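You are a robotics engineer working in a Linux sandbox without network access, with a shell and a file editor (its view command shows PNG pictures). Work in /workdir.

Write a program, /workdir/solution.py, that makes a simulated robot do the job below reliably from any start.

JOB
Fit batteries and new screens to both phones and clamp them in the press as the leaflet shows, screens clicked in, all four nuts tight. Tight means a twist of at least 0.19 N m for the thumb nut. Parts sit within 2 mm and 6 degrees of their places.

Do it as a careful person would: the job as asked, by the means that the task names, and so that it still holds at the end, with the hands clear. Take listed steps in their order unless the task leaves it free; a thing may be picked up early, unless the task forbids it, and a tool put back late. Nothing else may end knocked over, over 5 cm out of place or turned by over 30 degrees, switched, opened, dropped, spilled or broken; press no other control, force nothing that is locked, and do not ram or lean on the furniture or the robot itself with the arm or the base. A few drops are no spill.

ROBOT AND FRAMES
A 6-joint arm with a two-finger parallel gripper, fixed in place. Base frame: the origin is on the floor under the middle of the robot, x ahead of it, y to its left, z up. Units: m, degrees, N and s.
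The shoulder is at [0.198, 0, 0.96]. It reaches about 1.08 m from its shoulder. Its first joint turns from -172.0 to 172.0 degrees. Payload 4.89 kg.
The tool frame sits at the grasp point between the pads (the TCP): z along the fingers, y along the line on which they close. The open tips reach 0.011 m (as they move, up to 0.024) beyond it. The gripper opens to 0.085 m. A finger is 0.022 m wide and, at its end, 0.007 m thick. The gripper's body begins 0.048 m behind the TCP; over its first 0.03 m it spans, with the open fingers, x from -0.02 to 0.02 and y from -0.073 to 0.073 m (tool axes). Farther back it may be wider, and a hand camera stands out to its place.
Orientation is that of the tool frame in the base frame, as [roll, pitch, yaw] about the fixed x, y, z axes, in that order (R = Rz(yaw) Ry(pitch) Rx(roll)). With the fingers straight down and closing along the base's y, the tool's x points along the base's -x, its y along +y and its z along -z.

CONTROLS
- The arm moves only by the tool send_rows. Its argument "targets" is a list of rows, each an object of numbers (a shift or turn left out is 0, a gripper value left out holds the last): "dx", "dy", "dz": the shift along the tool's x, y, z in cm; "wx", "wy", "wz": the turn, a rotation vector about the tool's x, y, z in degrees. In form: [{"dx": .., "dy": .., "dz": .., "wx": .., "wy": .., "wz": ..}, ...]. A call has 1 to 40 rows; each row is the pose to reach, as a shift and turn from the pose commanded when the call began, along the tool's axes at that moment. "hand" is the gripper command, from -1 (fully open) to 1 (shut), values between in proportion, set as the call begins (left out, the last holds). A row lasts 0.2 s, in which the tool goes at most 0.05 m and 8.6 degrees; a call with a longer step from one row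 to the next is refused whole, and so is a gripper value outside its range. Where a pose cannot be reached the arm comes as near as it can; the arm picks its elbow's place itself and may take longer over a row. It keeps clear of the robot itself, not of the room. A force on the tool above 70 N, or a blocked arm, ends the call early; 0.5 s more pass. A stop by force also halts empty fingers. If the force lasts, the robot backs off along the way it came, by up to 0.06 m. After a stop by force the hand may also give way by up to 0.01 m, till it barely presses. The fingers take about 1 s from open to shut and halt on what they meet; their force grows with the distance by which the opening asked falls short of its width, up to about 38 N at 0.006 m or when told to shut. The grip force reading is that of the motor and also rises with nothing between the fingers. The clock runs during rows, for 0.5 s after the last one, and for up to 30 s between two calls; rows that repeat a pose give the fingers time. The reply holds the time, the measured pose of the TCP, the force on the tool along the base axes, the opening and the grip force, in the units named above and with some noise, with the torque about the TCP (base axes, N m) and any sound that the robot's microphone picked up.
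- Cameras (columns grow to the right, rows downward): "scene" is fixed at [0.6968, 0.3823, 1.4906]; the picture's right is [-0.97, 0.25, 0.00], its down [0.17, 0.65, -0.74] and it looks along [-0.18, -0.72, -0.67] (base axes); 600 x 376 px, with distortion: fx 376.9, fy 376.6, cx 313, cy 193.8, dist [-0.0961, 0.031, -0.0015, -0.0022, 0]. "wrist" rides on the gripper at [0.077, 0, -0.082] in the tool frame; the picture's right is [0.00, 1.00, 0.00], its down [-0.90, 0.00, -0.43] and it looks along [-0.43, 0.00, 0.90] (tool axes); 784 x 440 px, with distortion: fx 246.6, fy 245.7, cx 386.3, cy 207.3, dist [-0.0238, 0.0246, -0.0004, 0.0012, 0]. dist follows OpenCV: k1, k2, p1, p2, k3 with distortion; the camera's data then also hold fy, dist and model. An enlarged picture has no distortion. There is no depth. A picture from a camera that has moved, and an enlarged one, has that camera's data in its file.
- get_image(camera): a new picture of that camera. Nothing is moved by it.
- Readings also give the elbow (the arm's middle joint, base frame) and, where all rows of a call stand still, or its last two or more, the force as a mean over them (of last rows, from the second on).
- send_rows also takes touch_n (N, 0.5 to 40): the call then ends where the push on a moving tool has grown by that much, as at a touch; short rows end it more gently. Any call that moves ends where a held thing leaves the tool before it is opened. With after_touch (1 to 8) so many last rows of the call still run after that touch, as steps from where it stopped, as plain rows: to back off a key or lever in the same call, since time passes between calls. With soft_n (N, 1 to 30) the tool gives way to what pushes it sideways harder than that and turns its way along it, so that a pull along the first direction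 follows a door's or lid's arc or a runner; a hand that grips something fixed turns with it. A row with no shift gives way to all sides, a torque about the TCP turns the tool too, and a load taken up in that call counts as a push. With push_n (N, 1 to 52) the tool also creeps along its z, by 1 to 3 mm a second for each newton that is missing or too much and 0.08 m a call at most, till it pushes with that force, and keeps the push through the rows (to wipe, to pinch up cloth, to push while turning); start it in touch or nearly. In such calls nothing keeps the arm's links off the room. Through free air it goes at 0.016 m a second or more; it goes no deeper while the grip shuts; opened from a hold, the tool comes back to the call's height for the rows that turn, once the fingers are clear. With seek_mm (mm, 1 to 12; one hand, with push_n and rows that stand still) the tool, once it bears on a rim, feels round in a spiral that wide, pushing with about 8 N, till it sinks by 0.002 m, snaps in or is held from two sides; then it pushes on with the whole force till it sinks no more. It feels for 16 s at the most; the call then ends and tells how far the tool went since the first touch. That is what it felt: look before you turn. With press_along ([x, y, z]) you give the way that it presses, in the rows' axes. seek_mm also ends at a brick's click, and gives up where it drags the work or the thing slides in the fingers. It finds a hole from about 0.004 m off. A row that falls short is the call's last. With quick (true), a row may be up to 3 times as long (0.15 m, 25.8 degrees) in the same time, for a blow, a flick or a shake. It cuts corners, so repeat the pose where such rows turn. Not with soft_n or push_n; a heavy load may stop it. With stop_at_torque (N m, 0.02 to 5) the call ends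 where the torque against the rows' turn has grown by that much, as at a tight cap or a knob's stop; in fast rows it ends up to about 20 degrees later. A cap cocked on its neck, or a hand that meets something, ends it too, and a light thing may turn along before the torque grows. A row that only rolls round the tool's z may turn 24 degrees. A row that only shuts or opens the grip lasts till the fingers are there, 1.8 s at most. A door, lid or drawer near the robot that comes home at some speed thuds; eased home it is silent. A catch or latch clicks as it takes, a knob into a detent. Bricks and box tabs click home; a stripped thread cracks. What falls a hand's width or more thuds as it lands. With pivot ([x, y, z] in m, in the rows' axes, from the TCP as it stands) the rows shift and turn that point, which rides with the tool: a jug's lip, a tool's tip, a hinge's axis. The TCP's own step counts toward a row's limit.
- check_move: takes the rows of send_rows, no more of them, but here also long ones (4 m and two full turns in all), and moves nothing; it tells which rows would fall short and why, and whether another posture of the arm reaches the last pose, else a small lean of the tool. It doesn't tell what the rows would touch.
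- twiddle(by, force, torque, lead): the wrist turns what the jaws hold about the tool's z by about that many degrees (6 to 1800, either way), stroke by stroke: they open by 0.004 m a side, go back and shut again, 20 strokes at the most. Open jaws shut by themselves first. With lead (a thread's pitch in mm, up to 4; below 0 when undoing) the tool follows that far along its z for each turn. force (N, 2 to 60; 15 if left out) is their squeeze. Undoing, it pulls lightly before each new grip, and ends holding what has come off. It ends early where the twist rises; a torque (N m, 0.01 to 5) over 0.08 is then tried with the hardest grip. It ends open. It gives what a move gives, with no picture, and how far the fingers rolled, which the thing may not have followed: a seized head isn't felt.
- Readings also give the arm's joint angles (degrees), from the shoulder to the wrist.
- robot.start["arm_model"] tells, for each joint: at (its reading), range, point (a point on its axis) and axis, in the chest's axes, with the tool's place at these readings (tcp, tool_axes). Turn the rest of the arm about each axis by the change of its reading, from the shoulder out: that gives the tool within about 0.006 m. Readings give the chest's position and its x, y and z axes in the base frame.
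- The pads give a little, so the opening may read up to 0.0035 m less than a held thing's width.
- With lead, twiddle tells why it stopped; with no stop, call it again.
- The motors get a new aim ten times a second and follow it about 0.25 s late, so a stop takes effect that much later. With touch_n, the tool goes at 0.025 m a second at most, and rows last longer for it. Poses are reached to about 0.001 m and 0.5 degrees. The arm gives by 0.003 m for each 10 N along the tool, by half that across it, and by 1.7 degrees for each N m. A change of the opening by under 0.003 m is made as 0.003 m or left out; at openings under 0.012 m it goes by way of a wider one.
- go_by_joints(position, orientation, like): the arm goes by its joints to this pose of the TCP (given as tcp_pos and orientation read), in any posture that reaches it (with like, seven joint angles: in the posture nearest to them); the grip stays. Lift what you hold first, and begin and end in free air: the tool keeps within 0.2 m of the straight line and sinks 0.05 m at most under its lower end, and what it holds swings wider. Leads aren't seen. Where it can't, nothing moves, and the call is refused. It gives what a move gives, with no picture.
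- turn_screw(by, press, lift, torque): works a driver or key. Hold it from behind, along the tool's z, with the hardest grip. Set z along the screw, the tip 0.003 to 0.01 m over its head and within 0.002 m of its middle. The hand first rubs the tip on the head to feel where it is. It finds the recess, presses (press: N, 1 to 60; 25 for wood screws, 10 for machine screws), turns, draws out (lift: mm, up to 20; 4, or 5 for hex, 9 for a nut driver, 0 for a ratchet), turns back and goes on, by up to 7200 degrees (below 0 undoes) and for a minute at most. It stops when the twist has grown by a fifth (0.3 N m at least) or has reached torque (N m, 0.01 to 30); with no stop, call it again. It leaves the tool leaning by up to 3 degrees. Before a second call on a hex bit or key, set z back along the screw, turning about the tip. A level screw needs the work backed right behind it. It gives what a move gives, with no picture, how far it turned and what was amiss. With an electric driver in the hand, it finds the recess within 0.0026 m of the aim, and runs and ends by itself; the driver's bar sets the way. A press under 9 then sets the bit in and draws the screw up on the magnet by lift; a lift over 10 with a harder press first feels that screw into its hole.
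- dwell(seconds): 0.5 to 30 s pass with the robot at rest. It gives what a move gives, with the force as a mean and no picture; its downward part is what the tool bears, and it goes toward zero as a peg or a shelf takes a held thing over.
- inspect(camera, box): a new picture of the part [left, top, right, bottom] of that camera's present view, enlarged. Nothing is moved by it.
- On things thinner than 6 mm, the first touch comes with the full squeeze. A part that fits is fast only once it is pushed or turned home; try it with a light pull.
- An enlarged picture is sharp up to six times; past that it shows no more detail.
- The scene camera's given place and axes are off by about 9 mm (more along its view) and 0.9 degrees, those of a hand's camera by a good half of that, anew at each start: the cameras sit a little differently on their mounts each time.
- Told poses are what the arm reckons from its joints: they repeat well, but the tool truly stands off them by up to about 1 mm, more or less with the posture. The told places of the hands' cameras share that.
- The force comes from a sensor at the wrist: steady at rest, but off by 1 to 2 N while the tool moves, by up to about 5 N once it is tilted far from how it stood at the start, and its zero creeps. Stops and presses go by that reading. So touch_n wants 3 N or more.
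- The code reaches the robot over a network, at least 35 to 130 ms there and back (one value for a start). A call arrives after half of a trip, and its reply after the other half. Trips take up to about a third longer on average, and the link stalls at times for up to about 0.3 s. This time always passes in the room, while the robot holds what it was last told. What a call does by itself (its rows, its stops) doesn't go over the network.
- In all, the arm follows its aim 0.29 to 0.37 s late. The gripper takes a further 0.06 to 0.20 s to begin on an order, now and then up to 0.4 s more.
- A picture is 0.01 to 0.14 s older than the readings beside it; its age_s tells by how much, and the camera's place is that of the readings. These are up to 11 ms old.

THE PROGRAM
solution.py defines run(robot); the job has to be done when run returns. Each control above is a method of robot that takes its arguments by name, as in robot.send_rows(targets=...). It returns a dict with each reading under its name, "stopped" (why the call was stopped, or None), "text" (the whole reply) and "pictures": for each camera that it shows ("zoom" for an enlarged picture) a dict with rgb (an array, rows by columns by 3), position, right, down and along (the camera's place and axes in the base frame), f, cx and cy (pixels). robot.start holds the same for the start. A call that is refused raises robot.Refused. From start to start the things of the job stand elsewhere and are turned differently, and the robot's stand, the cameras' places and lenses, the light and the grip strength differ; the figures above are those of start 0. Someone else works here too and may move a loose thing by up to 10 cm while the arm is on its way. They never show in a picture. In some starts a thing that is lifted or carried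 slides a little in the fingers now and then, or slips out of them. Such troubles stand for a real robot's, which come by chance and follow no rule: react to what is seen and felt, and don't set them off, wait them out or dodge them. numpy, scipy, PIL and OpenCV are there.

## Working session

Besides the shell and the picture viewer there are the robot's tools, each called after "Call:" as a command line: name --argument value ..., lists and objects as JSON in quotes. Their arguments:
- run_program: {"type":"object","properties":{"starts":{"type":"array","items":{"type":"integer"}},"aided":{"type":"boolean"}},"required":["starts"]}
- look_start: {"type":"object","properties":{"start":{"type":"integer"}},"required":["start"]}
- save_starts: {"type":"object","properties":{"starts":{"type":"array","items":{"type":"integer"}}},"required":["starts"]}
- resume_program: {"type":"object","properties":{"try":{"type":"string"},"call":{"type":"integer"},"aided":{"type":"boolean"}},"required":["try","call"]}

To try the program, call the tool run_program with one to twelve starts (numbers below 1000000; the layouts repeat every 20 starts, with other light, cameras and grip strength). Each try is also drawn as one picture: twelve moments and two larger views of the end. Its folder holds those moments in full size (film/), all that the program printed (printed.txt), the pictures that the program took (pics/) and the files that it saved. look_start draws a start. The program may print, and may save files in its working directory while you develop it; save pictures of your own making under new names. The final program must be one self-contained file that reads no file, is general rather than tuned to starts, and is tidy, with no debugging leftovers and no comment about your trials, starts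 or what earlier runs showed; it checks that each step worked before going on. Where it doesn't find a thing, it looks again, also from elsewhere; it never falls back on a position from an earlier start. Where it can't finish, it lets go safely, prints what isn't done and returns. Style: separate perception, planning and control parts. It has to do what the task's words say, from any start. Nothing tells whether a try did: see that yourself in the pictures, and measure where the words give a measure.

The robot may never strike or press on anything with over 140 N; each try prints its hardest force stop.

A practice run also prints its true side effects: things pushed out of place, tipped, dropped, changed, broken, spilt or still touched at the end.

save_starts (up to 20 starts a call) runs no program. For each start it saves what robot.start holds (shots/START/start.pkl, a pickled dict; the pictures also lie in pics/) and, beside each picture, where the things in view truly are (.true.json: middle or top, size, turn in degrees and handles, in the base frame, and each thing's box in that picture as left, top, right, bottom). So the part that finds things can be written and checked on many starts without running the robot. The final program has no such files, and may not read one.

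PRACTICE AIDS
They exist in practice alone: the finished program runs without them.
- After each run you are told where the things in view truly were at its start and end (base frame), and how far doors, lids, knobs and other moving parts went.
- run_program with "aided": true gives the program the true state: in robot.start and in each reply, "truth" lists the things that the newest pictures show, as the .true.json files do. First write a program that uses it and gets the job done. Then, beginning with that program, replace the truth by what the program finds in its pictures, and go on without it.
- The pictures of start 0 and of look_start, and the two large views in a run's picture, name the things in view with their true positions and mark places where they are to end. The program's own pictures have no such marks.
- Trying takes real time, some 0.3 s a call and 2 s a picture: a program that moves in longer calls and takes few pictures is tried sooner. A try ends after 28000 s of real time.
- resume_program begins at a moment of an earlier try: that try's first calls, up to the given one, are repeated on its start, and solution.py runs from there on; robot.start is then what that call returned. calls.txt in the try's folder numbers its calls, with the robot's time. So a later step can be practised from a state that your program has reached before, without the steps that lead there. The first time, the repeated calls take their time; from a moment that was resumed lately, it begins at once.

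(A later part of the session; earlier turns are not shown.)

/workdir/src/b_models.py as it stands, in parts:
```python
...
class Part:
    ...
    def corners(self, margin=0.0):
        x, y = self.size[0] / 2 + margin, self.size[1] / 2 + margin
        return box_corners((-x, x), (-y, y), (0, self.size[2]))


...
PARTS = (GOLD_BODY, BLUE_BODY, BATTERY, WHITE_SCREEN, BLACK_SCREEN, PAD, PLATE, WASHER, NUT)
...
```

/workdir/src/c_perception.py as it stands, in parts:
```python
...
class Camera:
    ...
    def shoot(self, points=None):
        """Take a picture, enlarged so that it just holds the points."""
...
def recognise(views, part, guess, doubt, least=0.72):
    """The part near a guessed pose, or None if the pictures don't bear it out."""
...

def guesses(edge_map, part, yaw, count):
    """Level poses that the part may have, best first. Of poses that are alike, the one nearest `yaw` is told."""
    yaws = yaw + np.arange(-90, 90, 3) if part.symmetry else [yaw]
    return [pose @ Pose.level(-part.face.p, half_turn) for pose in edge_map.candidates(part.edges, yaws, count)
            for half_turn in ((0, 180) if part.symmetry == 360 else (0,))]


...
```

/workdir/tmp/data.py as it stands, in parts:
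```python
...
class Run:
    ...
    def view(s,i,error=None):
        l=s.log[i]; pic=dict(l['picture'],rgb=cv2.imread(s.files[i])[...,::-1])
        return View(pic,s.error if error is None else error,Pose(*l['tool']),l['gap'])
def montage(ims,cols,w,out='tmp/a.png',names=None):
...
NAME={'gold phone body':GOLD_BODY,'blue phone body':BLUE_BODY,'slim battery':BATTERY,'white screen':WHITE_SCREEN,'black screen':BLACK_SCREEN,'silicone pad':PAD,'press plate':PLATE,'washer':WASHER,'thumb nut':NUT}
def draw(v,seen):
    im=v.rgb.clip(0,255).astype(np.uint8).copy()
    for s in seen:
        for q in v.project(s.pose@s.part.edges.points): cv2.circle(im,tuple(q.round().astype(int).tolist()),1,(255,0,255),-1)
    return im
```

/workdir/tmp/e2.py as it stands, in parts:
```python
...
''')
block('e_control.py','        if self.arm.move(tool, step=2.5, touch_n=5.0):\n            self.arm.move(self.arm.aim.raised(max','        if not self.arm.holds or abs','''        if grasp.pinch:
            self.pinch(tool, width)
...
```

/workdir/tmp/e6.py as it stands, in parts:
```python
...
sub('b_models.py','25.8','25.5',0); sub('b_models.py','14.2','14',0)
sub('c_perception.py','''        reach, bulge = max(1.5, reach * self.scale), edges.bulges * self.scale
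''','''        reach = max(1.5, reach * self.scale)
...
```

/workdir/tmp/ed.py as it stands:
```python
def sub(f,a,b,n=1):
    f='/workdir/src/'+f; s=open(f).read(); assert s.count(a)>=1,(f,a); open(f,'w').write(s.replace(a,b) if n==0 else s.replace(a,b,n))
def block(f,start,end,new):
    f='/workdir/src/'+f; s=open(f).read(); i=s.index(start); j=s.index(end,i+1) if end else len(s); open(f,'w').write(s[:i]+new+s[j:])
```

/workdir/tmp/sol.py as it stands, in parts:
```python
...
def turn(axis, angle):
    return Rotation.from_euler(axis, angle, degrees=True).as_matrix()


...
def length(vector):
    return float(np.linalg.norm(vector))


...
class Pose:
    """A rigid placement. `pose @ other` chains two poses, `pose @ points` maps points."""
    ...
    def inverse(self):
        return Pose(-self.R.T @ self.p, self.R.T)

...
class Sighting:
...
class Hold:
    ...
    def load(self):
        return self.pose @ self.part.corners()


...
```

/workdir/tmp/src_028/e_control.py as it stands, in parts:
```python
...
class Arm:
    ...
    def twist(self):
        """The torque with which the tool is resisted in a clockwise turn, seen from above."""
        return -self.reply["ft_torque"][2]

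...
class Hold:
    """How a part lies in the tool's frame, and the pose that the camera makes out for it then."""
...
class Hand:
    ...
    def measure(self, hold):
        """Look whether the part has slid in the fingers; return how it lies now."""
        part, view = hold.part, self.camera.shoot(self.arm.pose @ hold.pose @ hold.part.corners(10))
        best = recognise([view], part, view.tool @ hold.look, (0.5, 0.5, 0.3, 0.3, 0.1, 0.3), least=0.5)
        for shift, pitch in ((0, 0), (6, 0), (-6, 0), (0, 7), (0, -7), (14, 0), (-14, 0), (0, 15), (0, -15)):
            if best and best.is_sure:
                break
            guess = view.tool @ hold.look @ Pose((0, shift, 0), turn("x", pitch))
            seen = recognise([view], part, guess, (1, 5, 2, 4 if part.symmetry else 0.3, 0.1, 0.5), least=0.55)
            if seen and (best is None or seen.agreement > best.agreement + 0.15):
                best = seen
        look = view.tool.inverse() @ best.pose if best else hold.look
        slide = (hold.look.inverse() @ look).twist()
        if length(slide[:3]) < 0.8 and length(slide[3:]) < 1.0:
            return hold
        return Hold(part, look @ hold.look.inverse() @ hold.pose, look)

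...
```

```bash
cd /workdir && cat tmp/t7.py; echo ------; cat tmp/data.py; echo ------; cat tmp/slides.py; echo -----; cat tmp/ano.py; ls runs 2>/dev/null | tail -30; ls
```

```text
from data import *
import json,sol
R=Run('runs/029_start102')
start=R.x['start']
tool0=Pose(1000*np.array(start['tcp_pos']),turn('xyz',start['orientation']))
mount=tool0.inverse()@picture_pose(start['pictures']['wrist'])
def V(n,gap):
    f=f'runs/028_start102/pics/{n}_zoom'; pic=json.load(open(f+'.json')); pic['rgb']=cv2.imread(f+'.png')[...,::-1]
    return View(pic,R.error,picture_pose(pic)@mount.inverse(),gap)
a,b=V(139,33.9),V(145,33.9)
l=R.log[35]; g=Pose(*l['tool']).inverse()@Pose(*l['fits'][0][2])
s=recognise([a],BATTERY,a.tool@g,(3,3,1,.3,.3,3),least=.55); look=a.tool.inverse()@s.pose; print(look.twist(),s.agreement)
_r=sol.recognise; ims=[]
def rec(v,p,g,d,least):
    o=_r(v,p,g,d,least); print(((v[0].tool@look).inverse()@g).twist(),'->',o and (((v[0].tool@look).inverse()@o.pose).twist(),round(o.agreement,2)))
    if o: ims.append(draw(v[0],[o]))
    return o
sol.recognise=rec
class A: pose=b.tool
class C:
    def shoot(s,p): return b
h=Hand.__new__(Hand); h.arm=A; h.camera=C()
o=h.measure(Hold(BATTERY,look,look)); print((look.inverse()@o.look).twist())
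montage(ims[:4],2,784)
------
import sys,pickle,glob,time,os; sys.path.insert(0,'/workdir/tmp')
from sol import *
np.set_printoptions(precision=2,suppress=True,linewidth=220)
class Run:
    def __init__(s,d):
        s.d=d; x=pickle.load(open(d+'/log.pkl','rb')); s.x=x; s.log=x['log']; s.error=x['error']; s.press=Pose(*x['press']) if x['press'] else None
        s.files=sorted(glob.glob(d+'/pics/*_zoom.png'),key=lambda f:int(os.path.basename(f).split('_')[0])); assert len(s.files)==len(s.log),(len(s.files),len(s.log))
    def idx(s,tag): return [i for i,l in enumerate(s.log) if l['tag'].startswith(tag) and l['camera']=='wrist']
    def view(s,i,error=None):
        l=s.log[i]; pic=dict(l['picture'],rgb=cv2.imread(s.files[i])[...,::-1])
        return View(pic,s.error if error is None else error,Pose(*l['tool']),l['gap'])
def montage(ims,cols,w,out='tmp/a.png',names=None):
    o=[]
    for k,im in enumerate(ims):
        im=cv2.resize(np.ascontiguousarray(im[...,::-1]).clip(0,255).astype(np.uint8),(w,int(im.shape[0]*w/im.shape[1])),interpolation=cv2.INTER_AREA)
        if names: cv2.putText(im,str(names[k]),(3,12),0,0.42,(0,0,0),3); cv2.putText(im,str(names[k]),(3,12),0,0.42,(0,255,255),1)
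        o.append(im)
    h=max(i.shape[0] for i in o); o=[np.pad(i,((0,h-i.shape[0]),(0,0),(0,0))) for i in o]
    while len(o)%cols: o.append(o[0]*0)
    cv2.imwrite(out,np.vstack([np.hstack(o[i:i+cols]) for i in range(0,len(o),cols)]))
def flat(v,pose,hx,hy,z,res):
    xs=np.arange(-hx,hx,res); ys=np.arange(hy,-hy,-res); X,Y=np.meshgrid(xs,ys)
    return sample(v.rgb,v.project(pose@np.dstack([X,Y,0*X+z])))
def tpose(t):
    c=1000*np.array(t['centre']); s=1000*np.array(t['size']); return Pose.level(c-(0,0,s[2]/2),t['yaw']),s
NAME={'gold phone body':GOLD_BODY,'blue phone body':BLUE_BODY,'slim battery':BATTERY,'white screen':WHITE_SCREEN,'black screen':BLACK_SCREEN,'silicone pad':PAD,'press plate':PLATE,'washer':WASHER,'thumb nut':NUT}
def draw(v,seen):
    im=v.rgb.clip(0,255).astype(np.uint8).copy()
    for s in seen:
        for q in v.project(s.pose@s.part.edges.points): cv2.circle(im,tuple(q.round().astype(int).tolist()),1,(255,0,255),-1)
    return im
------
import sys,re,glob,collections
import numpy as np
for d in sorted(glob.glob('runs/0[12]*/trace.txt')):
    L=open(d).read().split('\n'); first=None
    for k,l in enumerate(L):
        if l.startswith('> take'): first=None; name=l[7:].split(' #')[0][:12]; done=False
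        if l.startswith(('> settle','> spin','> nip','> feel')): first=None; done=True
        m=re.search(r'\| (.{6}) \[(.*?)\] t(\S+)',l)
        if m and 'name' in dir() and not done:
            v=np.array([float(x) for x in m[2].split()]+[float(m[3]) if m[3]!='None' else 0])
            if first is None: first=v; prev=l
            elif (np.linalg.norm(v[:3]-first[:3])>2.2 or abs(v[3]-first[3])>1.5) and 'touch' not in l and 'hand' not in l:
                print(d[5:17],name,'slide',v-first,'from',re.sub(' +',' ',prev.split(' p[')[1].split(']')[0]),'to',re.sub(' +',' ',l.split(' p[')[1].split(']')[0])); first=v
            prev=l
-----
import sys,re,glob
lim=int(sys.argv[2]) if len(sys.argv)>2 else 14
for d in sorted(glob.glob('runs/'+sys.argv[1]+'*')):
    out=[]; cur=''; nm=0; L=open(d+'/trace.txt').read().split('\n'); call=''; nb=0; nips=[]
    for k,l in enumerate(L):
        m=re.match(r'    #(\d+)',l)
        if m: call=m.group(1)
        if l.startswith('> place'): nm=0
        if l.startswith('> fit_part'): nb=0
        if l.startswith('> '): cur=l[2:].split(' #')[0][:22]
        if l.startswith('> measure'):
            nm+=1
            if nm==2: out.append(f'#{call} PECK {cur}')
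        if l.startswith('> bring'):
            nb+=1
            if nb>1: out.append(f'#{call} again: '+[x for x in L[:k] if x.startswith('< examine')][-1].split(': ',1)[1][:75])
        if '!!' in l and not re.search(r'!! (stopped in row \d+: (touch|the torque)|heard: snap)',l): out.append(f"#{call} {cur}: {l.split(' p[')[1].split(']')[0]} {l.split('!!')[1][:50]}")
        if re.match(r'< (take|examine|inspect).*: None',l): out.append(f'#{call} '+l[2:].split(':')[0][:30]+' None')
        if re.match(r'> (drag|set_down|ease_off)',l): out.append(l[2:70])
        if l.startswith('INJECT') or l.startswith('NOTE'): out.append(f'#{call} '+l[:100])
        if re.match(r'< (click|settle).*: False',l): out.append(f'#{call} '+l[2:].split(':')[0][:40]+' False')
        if l.startswith('< nip'): v=[float(x) for x in re.findall(r'-?[0-9.]+',l.split(': ')[1].split(']')[0])]; nips.append(l.split(' at the ')[1][0]+str(round(v[0]))+(f'/{v[1]*100:.0f}' if v[0]<25 else ''))
        if l.startswith('< play'): nips.append('p'+l.split(': ')[1].split()[0][:-1])
        if l.startswith('< tighten'): nips.append('|')
    print('==',d[5:],open(d+'/printed.txt').read().strip().replace('\n',' | ')[-130:])
    for o in out[:lim]: print('  ',re.sub(r' +',' ',o))
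    if len(out)>lim: print('   ...',len(out))
    if nips: print('   ',re.sub(r'((?:[fb]26 ){3,})',lambda m:f"{len(m.group(1))//4}x26 ",' '.join(nips)))
021_start23
021_start24
021_start28
021_start29
021_start30
021_start31
022_start21
022_start23
022_start24
022_start28
022_start31
023_start21
023_start23
023_start26
023_start31
024_start20
024_start24
025_start20
025_start24
026_start20
026_start24
027_start21
027_start22
027_start25
027_start27
028_start100
028_start101
028_start102
028_start103
029_start102
build.sh
mont.py
pics
runs
shots
solution.py
src
start0
tmp
trace.txt
```

```bash
cd /workdir && cat > tmp/e1.py <<'EOF'
from ed import *
sub('c_perception.py','''def guesses(edge_map''','''def after_slide(view, part, before):
    """The pose of a held part, which may have slid and pitched between the fingers since it lay at `before`."""
    def merit(seen):
        _, along, up, pitch, _, _ = (before.inverse() @ seen.pose).twist()
        return seen.agreement - 0.01 * (abs(along) + max(-0.5 * up, 3 * up) + 0.3 * abs(pitch))

    slides = [(0, 0), (6, 0), (-6, 0), (14, 0), (-14, 0)] + [(0, pitch) for pitch in (4, -4, 9, -9, 15, -15) if part.symmetry]
    found = [recognise([view], part, before, (0.5, 0.5, 0.3, 0.3, 0.1, 0.3), least=0.5)]
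    for (along, pitch), drop in product(slides, (0, 2.5, 5)):
        guess = before @ Pose((0, along, -drop), turn("x", pitch))
        found.append(recognise([view], part, guess, (1, 5, 2, 4 if part.symmetry else 0.3, 0.1, 0.5), least=0.55))
    best = max(filter(None, found), key=lambda seen: merit(seen) + 0.05 * (seen is found[0]), default=None)
    return best.pose if best else before


def guesses(edge_map''')
block('e_control.py','        part, view = hold.part, self.camera.shoot(self.arm.pose @ hold.pose','        slide = (hold.look','''        view = self.camera.shoot(self.arm.pose @ hold.pose @ hold.part.corners(10))
        look = view.tool.inverse() @ after_slide(view, hold.part, view.tool @ hold.look)
''')
sub('e_control.py','return Hold(part, look @ hold.look','return Hold(hold.part, look @ hold.look')
EOF
cd tmp && python e1.py && cd .. && ./build.sh && cat > tmp/t10.py <<'EOF'
from data import *
import json,sol
PN={p.name:p for p in PARTS}
def held(l,part):
    tool=Pose(*l['tool']); best=None
    for t in l['truth'] or []:
        if NAME.get(t['name'].rstrip(' 0123456789')) is part or any(t['name'].startswith(k) and v is part for k,v in NAME.items()):
            c=tool.inverse()@(1000*np.array(t['centre']))
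            if best is None or length(c)<length(best[0]): best=(c,t.get('tilt'))
    return best
for d in sorted(glob.glob('runs/'+sys.argv[1])):
    try: R=Run(d)
    except Exception as e: continue
    spot=None; n=0; t0=time.process_time()
    for i,l in enumerate(R.log):
        if l['tag'].startswith('take'): spot=i; first=True
        if l['tag'].startswith('measure') and 'fits' in l and first:
            first=False
            part=PN[l['fits'][0][0]]; v=R.view(i); before=Pose(*l['fits'][0][1])
            a,b=held(R.log[spot],part),held(l,part)
            if not a or not b: continue
            new=after_slide(v,part,before); mid=np.array((0,0,part.size[2]/2))
            est=v.tool.inverse()@(new@mid)-v.tool.inverse()@(before@mid); tw=(before.inverse()@new).twist(); n+=1
            tr=b[0]-a[0]
            if length(tr)>1.6 or length(est)>0.8 or length(tw[3:])>1: print(d[5:],i,part.name[:8],'true',tr.round(1),a[1],b[1],'est',est.round(1),tw[3:].round(1),'BAD' if length(est-tr)>1.8 else '')
    print(d[5:],n,'measures',round((time.process_time()-t0)/max(n,1),2),'s each')
EOF
(python tmp/t10.py '02[1-3]*' > tmp/o1.txt 2>&1 & python tmp/t10.py '02[4-7]*' > tmp/o2.txt 2>&1; wait); cat tmp/o1.txt tmp/o2.txt
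```

```text
021_start21 0 measures 0.0 s each
021_start22 0 measures 0.0 s each
021_start23 0 measures 0.0 s each
Traceback (most recent call last):
  File "/workdir/tmp/t10.py", line 17, in <module>
    if l['tag'].startswith('measure') and 'fits' in l and first:
                                                          ^^^^^
NameError: name 'first' is not defined. Did you mean: 'list'?
024_start20 0 measures 0.0 s each
024_start24 0 measures 0.0 s each
025_start20 0 measures 0.0 s each
025_start24 0 measures 0.0 s each
026_start20 0 measures 0.0 s each
026_start24 0 measures 0.0 s each
027_start21 66 black sc true [ 0.4  0.9 -0. ] 0 0 est [-0.6 -0.4  0.3] [-0.3 -0.  -0. ] 
027_start21 78 pad true [-0.  -0.1  2.7] 1 1 est [-0.2 -0.3  1.9] [ 0.1 -0.2  0. ] 
027_start21 118 washer true [ 1.  -1.   0.4] 0 0 est [-0.9  0.2 -0.3] [-0.  0. -0.] BAD
027_start21 181 nut true [ 167.7 -495.8   68.6] 0 0 est [ 0.4 -0.1  0.6] [-0.3 -0.   0. ] BAD
027_start21 16 measures 0.59 s each
027_start22 97 white sc true [-0.5  0.9 -0.1] 15 0 est [ 0.6 -0.6  0.3] [ 0.1  0.  -0. ] BAD
027_start22 162 washer true [-0.   0.4 -0.5] 0 0 est [ 0.7 -0.3  0.4] [-0.  0.  0.] 
027_start22 13 measures 0.61 s each
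027_start25 24 gold pho true [ 0.1  0.4 -0.3] 0 0 est [ 0.8 -0.2 -0.2] [-0.3  0.  -0. ] 
027_start25 48 battery true [-0.3  0.4  0. ] 0 0 est [ 0.7 -0.3  0.1] [-0.1  0.  -0.1] 
027_start25 66 pad true [-0.5  0.2  0.6] 0 0 est [ 0.8 -0.  -0.3] [-0.1 -0.  -0.1] 
027_start25 124 washer true [-0.6  0.1  0.3] 0 0 est [ 0.7 -0.4  0.2] [ 0.  0. -0.] 
027_start25 13 measures 0.61 s each
027_start27 4 measures 0.69 s each
```

```bash
cd /workdir && python - <<'EOF'
import pickle,collections,glob
for d in ['runs/021_start24','runs/023_start21','runs/026_start20','runs/018_start*']:
    for dd in glob.glob(d)[:1]:
        x=pickle.load(open(dd+'/log.pkl','rb'))
        print(dd,collections.Counter(l['tag'].split(' ')[0] for l in x['log']))
EOF
ls runs | awk -F_ '{print $1}' | uniq -c | tr '\n' ' '; python tmp/slides.py | tail -40
```

```text
runs/021_start24 Counter({'scan': 32, 'pick': 12, 'calibrate': 11, 'look_closely': 9, 'measure_hold': 6, 'inspect_step': 6, '': 2, 'find_leaflet': 1})
runs/023_start21 Counter({'examine': 70, 'scan': 32, 'take': 29, 'inspect': 16, 'measure': 14, 'calibrate': 11, '': 2, 'look_for_leaflet': 1})
runs/026_start20 Counter({'examine': 34, '': 18, 'calibrate': 11, 'scan': 6, 'take': 2, 'look_for_leaflet': 1})
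runs/018_start31 Counter({'pick': 38, 'look_closely': 19, 'measure_hold': 18, 'inspect_step': 18, 'calibrate': 9, 'scan': 7, '': 2, 'find_leaflet': 1})
      1 002       1 003       1 004       1 005       1 006       1 007       1 008       1 009       1 010       1 011       1 012       1 013       4 014       8 015       1 016       3 017      12 018       1 019       1 020       8 021       5 022       4 023       2 024       2 025       2 026       4 027       4 028       1 029 023_start23/ washer slide [ 1.  1. -2.  0.] from 327.3 -7.4 36.8 to 103.5 -65.5 37.3
023_start23/ nut slide [-1.  2.  0.  0.] from -110.2 81.1 80.7 to -51.2 78.1 81. 
023_start31/ white screen slide [1. 0. 2. 0.] from -275.9 -115.7 68.1 to -52.2 0.9 67.9
023_start31/ plate slide [ 0.  0. 13.  0.] from 191.7 29.6 14.5 to 191.6 29.5 27.1
023_start31/ nut slide [ -1.   0.  -1. -44.] from -106.9 49.1 88.7 to -52.1 70.1 87.9
025_start20/ white screen slide [-1.  1.  5.  0.] from  -39.6 -167.7 5.5 to  -39.4 -167.8 19.1
025_start20/ white screen slide [ 1. -2.  0.  0.] from  -40.2 -168.5 20.6 to  -40.5 -168.5 9. 
025_start20/ washer slide [ -9.  -0.   6. 180.] from  67.8 -143.3 11.  to  68. -144.2 22.6
025_start24/ white screen slide [1. 0. 4. 0.] from  -40.5 -167.4 5.5 to  -40.5 -167.7 19.2
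025_start24/ washer slide [13.  0.  4.  0.] from  62.4 -141.6 11.7 to  62.4 -141.8 23.3
025_start24/ washer slide [-2. -0.  1.  0.] from  62.8 -152.3 12.5 to  62.8 -152.6 23.9
025_start24/ washer slide [-21.   0.   0.   0.] from  64.3 -139.8 10.9 to  63.5 -140.4 22.7
026_start20/ washer slide [11.  0.  5.  0.] from  -3.3 -173.8 12.4 to  -3.1 -174.1 23.5
026_start20/ washer slide [-21.  -0.   1.   0.] from  -1.9 -183.1 12.4 to  -2.1 -183.8 23.8
026_start20/ washer slide [19.  0. -1.  0.] from  -2.2 -182.6 12.5 to  -2.4 -182.7 24.2
026_start20/ washer slide [-20.   0.   1.   0.] from  -3. -177.1 12.7 to  -2.8 -177.2 27.6
026_start20/ washer slide [22. -0. -2.  0.] from  -3.4 -173.1 12.2 to  -3.7 -173.4 22.9
026_start24/ washer slide [10.  0.  4.  0.] from  -0.2 -156.1 12.2 to  -0.3 -156.3 24. 
026_start24/ washer slide [-20.   0.   1.   0.] from  0.5 -170.5 11.9 to  1. -171.1 23.5
026_start24/ washer slide [21.  0. -1.  0.] from  1.5 -169.1 12.5 to  1.8 -169.2 24.1
026_start24/ washer slide [-22.   0.   1.   0.] from  2.4 -167.3 12.6 to  2.4 -168.5 23.8
026_start24/ washer slide [24.  0. -1.  0.] from  3.3 -165.8 12.4 to  3.3 -166.2 27.5
026_start24/ washer slide [-24.   0.   0.   0.] from  5.1 -172. 12.4 to  4.5 -173.1 23. 
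026_start24/ washer slide [3. 1. 2. 0.] from  4.6 -170.2 12.4 to  4.6 -171.5 23.5
027_start21/ pad slide [0. 0. 3. 0.] from  326.7 -144.8 68.3 to 51.9 0. 68.1
027_start21/ washer slide [  0.   1.   0. -35.] from 105.1 44.2 70.8 to 51.8 80.2 71.1
027_start21/ nut slide [  0.   1.   0. -11.] from -110. -33.4 73.9 to -51.7 -78.2 74.4
027_start21/ upturned nut slide [  0.  -1.   1. -90.] from  -99.4 -164.8 83.2 to  -99.6 -164.5 82.5
027_start22/ white screen slide [  1.   0.   0. -15.] from -187. -82.3 69.8 to -52.4 -0.5 69.4
027_start22/ pad slide [ 0.  1. -1. -5.] from -130.4 -33.5 71.1 to -53.5 1. 70.2
027_start22/ washer slide [0. 1. 0. 6.] from -53.6 -79.8 58.8 to -53.9 -79. 65.4
027_start25/ washer slide [  0.   1.   1. -14.] from -104.2 19.7 70.3 to -43.9 42.1 70.5
029_start102 blue phone b slide [-1. -0.  3.  1.] from  167.6 -144.6 68.4 to 51.4 0.2 68.4
```

```bash
cd /workdir && sed -i "s/spot=None; n=0/spot=None; first=False; n=0/; s/startswith('take')/startswith(('take','pick'))/; s/part=PN\[l\['fits'\]\[0\]\[0\]\]/part=PN.get(l['fits'][0][0]) or NAME[l['fits'][0][0]]/" tmp/t10.py && sed -i "s/if length(tr)>1.6 or length(est)>0.8 or length(tw\[3:\])>1:/if length(tr)<40 and (length(tr)>1.6 or length(est)>1.1 or length(tw[3:])>1):/" tmp/t10.py && (python tmp/t10.py '018*' > tmp/o1.txt 2>&1 & (python tmp/t10.py '02[0-39]*'; python tmp/t7.py | tail -1) > tmp/o2.txt 2>&1; wait); cat tmp/o1.txt tmp/o2.txt
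```

```text
018_start20 30 battery true [-0.2  0.7 -0.1] 0 0 est [ 0.   0.  -0.4] [ 1.1  0.  -0.1] 
018_start20 35 battery true [ 0.1 -0.4 -0. ] 0 0 est [ 0.   0.1 -0.6] [ 1.2  0.  -0.1] 
018_start20 18 measures 0.58 s each
018_start21 26 blue pho true [ 0.1 -0.2  2.8] 0 1 est [0.1 0.  2.1] [-0.7 -0.1  0. ] 
018_start21 31 battery true [ 0.6 -1.1  0.3] 0 0 est [ 0.1  0.3 -0.6] [ 1.  -0.  -0.4] 
018_start21 4 measures 0.71 s each
018_start22 18 measures 0.56 s each
018_start23 35 battery true [ 0.1 -0.7 -0. ] 0 0 est [-0.  -0.  -0.5] [ 1.   0.  -0.1] 
018_start23 40 battery true [-0.1 -0.7 -0.2] 0 0 est [-1.2  0.1  0.5] [-1.  -0.   0.1] 
018_start23 105 nut true [-1.3 -0.7  0.7] 1 1 est [-0.2  0.1  0.2] [ 0.1 -0.   0. ] 
018_start23 18 measures 0.55 s each
018_start24 9 measures 0.72 s each
018_start25 31 battery true [-0.1  0.2  0.3] 0 0 est [ 0.1  0.3 -0.4] [ 1.1  0.  -0.5] 
018_start25 18 measures 0.59 s each
018_start26 14 measures 0.64 s each
018_start27 18 measures 0.6 s each
018_start28 35 battery true [ 0.2  0.2 -0.2] 0 0 est [ 1.9 -0.   2.2] [ 7.1 -0.   0.2] BAD
018_start28 40 battery true [ 1.  -0.9  0.1] 0 0 est [ 0.1  0.2 -0.8] [ 1.2  0.  -0.2] 
018_start28 14 measures 0.6 s each
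018_start29 11 measures 0.71 s each
018_start30 18 measures 0.61 s each
018_start31 21 gold pho true [ 0.1 -0.2  3.1] 0 1 est [ 0.1 -0.   2.4] [-0.9 -0.1  0. ] 
018_start31 26 blue pho true [-0.4  0.1  4.1] 0 1 est [0.1 0.1 3.6] [-1.4 -0.   0.1] 
018_start31 18 measures 0.59 s each
021_start21 0 measures 0.0 s each
021_start22 0 measures 0.0 s each
021_start23 0 measures 0.0 s each
021_start24 28 blue pho true [-0.2  0.6 -0.6] 0 0 est [-0.1  3.8 -0.5] [ 4.9 -0.   0.2] BAD
021_start24 43 white sc true [-0.4  0.5  0. ] 0 0 est [ 0.1  3.4 -0.1] [-0.1  0.   0. ] BAD
021_start24 48 black sc true [-0.5 -0.7 -0.2] 0 0 est [-9.1  2.5  5.7] [-0.6  0.   0.5] BAD
021_start24 6 measures 0.75 s each
021_start28 51 black sc true [ 0.1  0.3 -0.5] 0 0 est [-1.   0.   0.5] [-0.1 -0.  -0. ] 
021_start28 18 measures 0.59 s each
021_start29 38 battery true [-0.3 -0.7  2.2] 0 1 est [-0.8  0.   1.3] [-1.4  0.  -0.1] 
021_start29 72 plate true [-0.1 -0.4  3.4] 0 0 est [0.  0.  3.1] [-0.3  0.  -0.1] 
021_start29 18 measures 0.57 s each
021_start30 53 pad true [0.5 0.3 0.6] 0 0 est [-1.2 -0.3  0.8] [0.1 0.1 0.1] BAD
021_start30 18 measures 0.59 s each
021_start31 0 measures 0.0 s each
022_start21 53 pad true [ 0.1 -0.5  2.1] 0 1 est [-0.1 -0.1  1.1] [-0.1 -0.2 -0. ] 
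022_start21 17 measures 0.58 s each
022_start23 38 battery true [-0.8 -0.1 -0.5] 0 0 est [-1.4  0.1  0.9] [-0.5  0.  -0.1] 
022_start23 87 washer true [ 0.1 -1.7 -0.1] 0 0 est [-0.1 -0.   0.1] [-0. -0.  0.] 
022_start23 19 measures 0.58 s each
022_start24 33 battery true [0.3 0.7 4.1] 0 0 est [-0.2 -0.3  1.4] [-1.  -0.   0.2] BAD
022_start24 43 white sc true [-0.1  0.5  3.4] 0 2 est [ 0.  -0.3  4.1] [ 0.  -0.2  0. ] 
022_start24 18 measures 0.62 s each
022_start28 103 pad true [-0.6 -0.   2.8] 1 1 est [0.3 0.  2. ] [-0.1  0.1  0.1] 
022_start28 135 plate true [ 1.5 -0.7  0.2] 0 0 est [-0.1  0.  -0.1] [ 0. -0.  0.] 
022_start28 13 measures 0.61 s each
022_start31 58 pad true [ 0.5 -0.6  3.3] 0 1 est [ 0.1 -0.2  2.2] [-0.1 -0.2 -0. ] 
022_start31 18 measures 0.62 s each
023_start21 14 measures 0.66 s each
023_start23 42 battery true [-0.6 -0.2  0.5] 0 0 est [-0.4  0.1 -1.1] [-2.5 -0.1 -0.1] 
023_start23 18 measures 0.59 s each
023_start26 18 measures 0.62 s each
023_start31 49 white sc true [ 1.4 -0.1  1.4] 0 0 est [-0.4  0.   1.5] [-0.6 -0.   0.1] 
023_start31 18 measures 0.63 s each
029_start102 30 blue pho true [-1.  -0.3  2.2] 0 1 est [-0.5  0.3  1.5] [-0.2 -0.1 -0. ] 
029_start102 3 measures 0.71 s each
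[ 0.29  0.5  -4.38  1.11  0.06  0.33]
```

```bash
cd /workdir && cat > tmp/t11.py <<'EOF'
from data import *
import sol
PN={p.name:p for p in PARTS}
_r=sol.recognise; ims=[]
for d,i in (('018_start28',35),('022_start24',33),('021_start24',28),('023_start23',42)):
    R=Run('runs/'+d); l=R.log[i]; part=PN.get(l['fits'][0][0]) or NAME[l['fits'][0][0]]; v=R.view(i); before=Pose(*l['fits'][0][1]); res=[]
    def rec(v,p,g,d,least):
        o=_r(v,p,g,d,least); res.append(o); return o
    sol.recognise=rec
    new=after_slide(v,part,before)
    print(d, res[0] and ((before.inverse()@res[0].pose).twist(),res[0].agreement))
    for o in sorted(filter(None,res),key=lambda o:-o.agreement)[:5]: print('   ',(before.inverse()@o.pose).twist(),round(o.agreement,2))
    ims.append(draw(v,[Sighting(part,new,0,v)]))
montage(ims,2,784)
EOF
python tmp/t11.py
```

```text
018_start28 (array([-0.03, -0.02,  0.25,  0.64,  0.  , -0.09]), 0.7580645161290323)
    [ 0.03 -1.67 -2.16  7.1  -0.01  0.15] 0.9
    [-0.04  1.6   0.04  0.65 -0.   -0.09] 0.87
    [ 0.13  3.29 -2.8   3.07 -0.01 -0.08] 0.86
    [-0.13  2.3  -1.14  1.63 -0.04 -0.36] 0.86
    [-0.11  0.25  0.54  1.98  0.    0.01] 0.84
022_start24 (array([ 0.28,  0.19, -1.41, -0.97, -0.02,  0.15]), 0.8)
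    [ 0.15  0.98 -4.39  3.01  0.01  0.08] 0.87
    [ 0.15  1.   -4.4   3.03  0.    0.09] 0.87
    [ 0.17  0.91 -4.28  2.93 -0.    0.11] 0.87
    [ 0.01  1.32 -3.24  0.33  0.   -0.09] 0.87
    [ 0.03  1.32 -3.25  0.32 -0.   -0.14] 0.87
021_start24 None
    [-3.79  0.41  0.48  4.89 -0.02  0.21] 0.6
    [-2.87  0.78  0.92  9.43 -0.03  0.23] 0.58
    [-3.48  0.6   0.1   6.18 -0.02  0.28] 0.58
    [-2.85  0.84  0.16  9.27 -0.04  0.28] 0.57
023_start23 (array([-0.3 , -0.19,  0.17, -0.09, -0.08, -0.49]), 0.8852459016393442)
    [-0.05  0.34  1.05 -2.46 -0.05 -0.15] 0.98
    [ 0.01  1.69  0.54 -3.68 -0.06 -0.21] 0.98
    [ 0.17  2.69 -1.19 -2.33 -0.    0.08] 0.95
    [-0.05  0.89 -1.66  1.41 -0.06 -0.34] 0.93
    [-0.05  0.87 -1.63  1.39 -0.05 -0.33] 0.93
```

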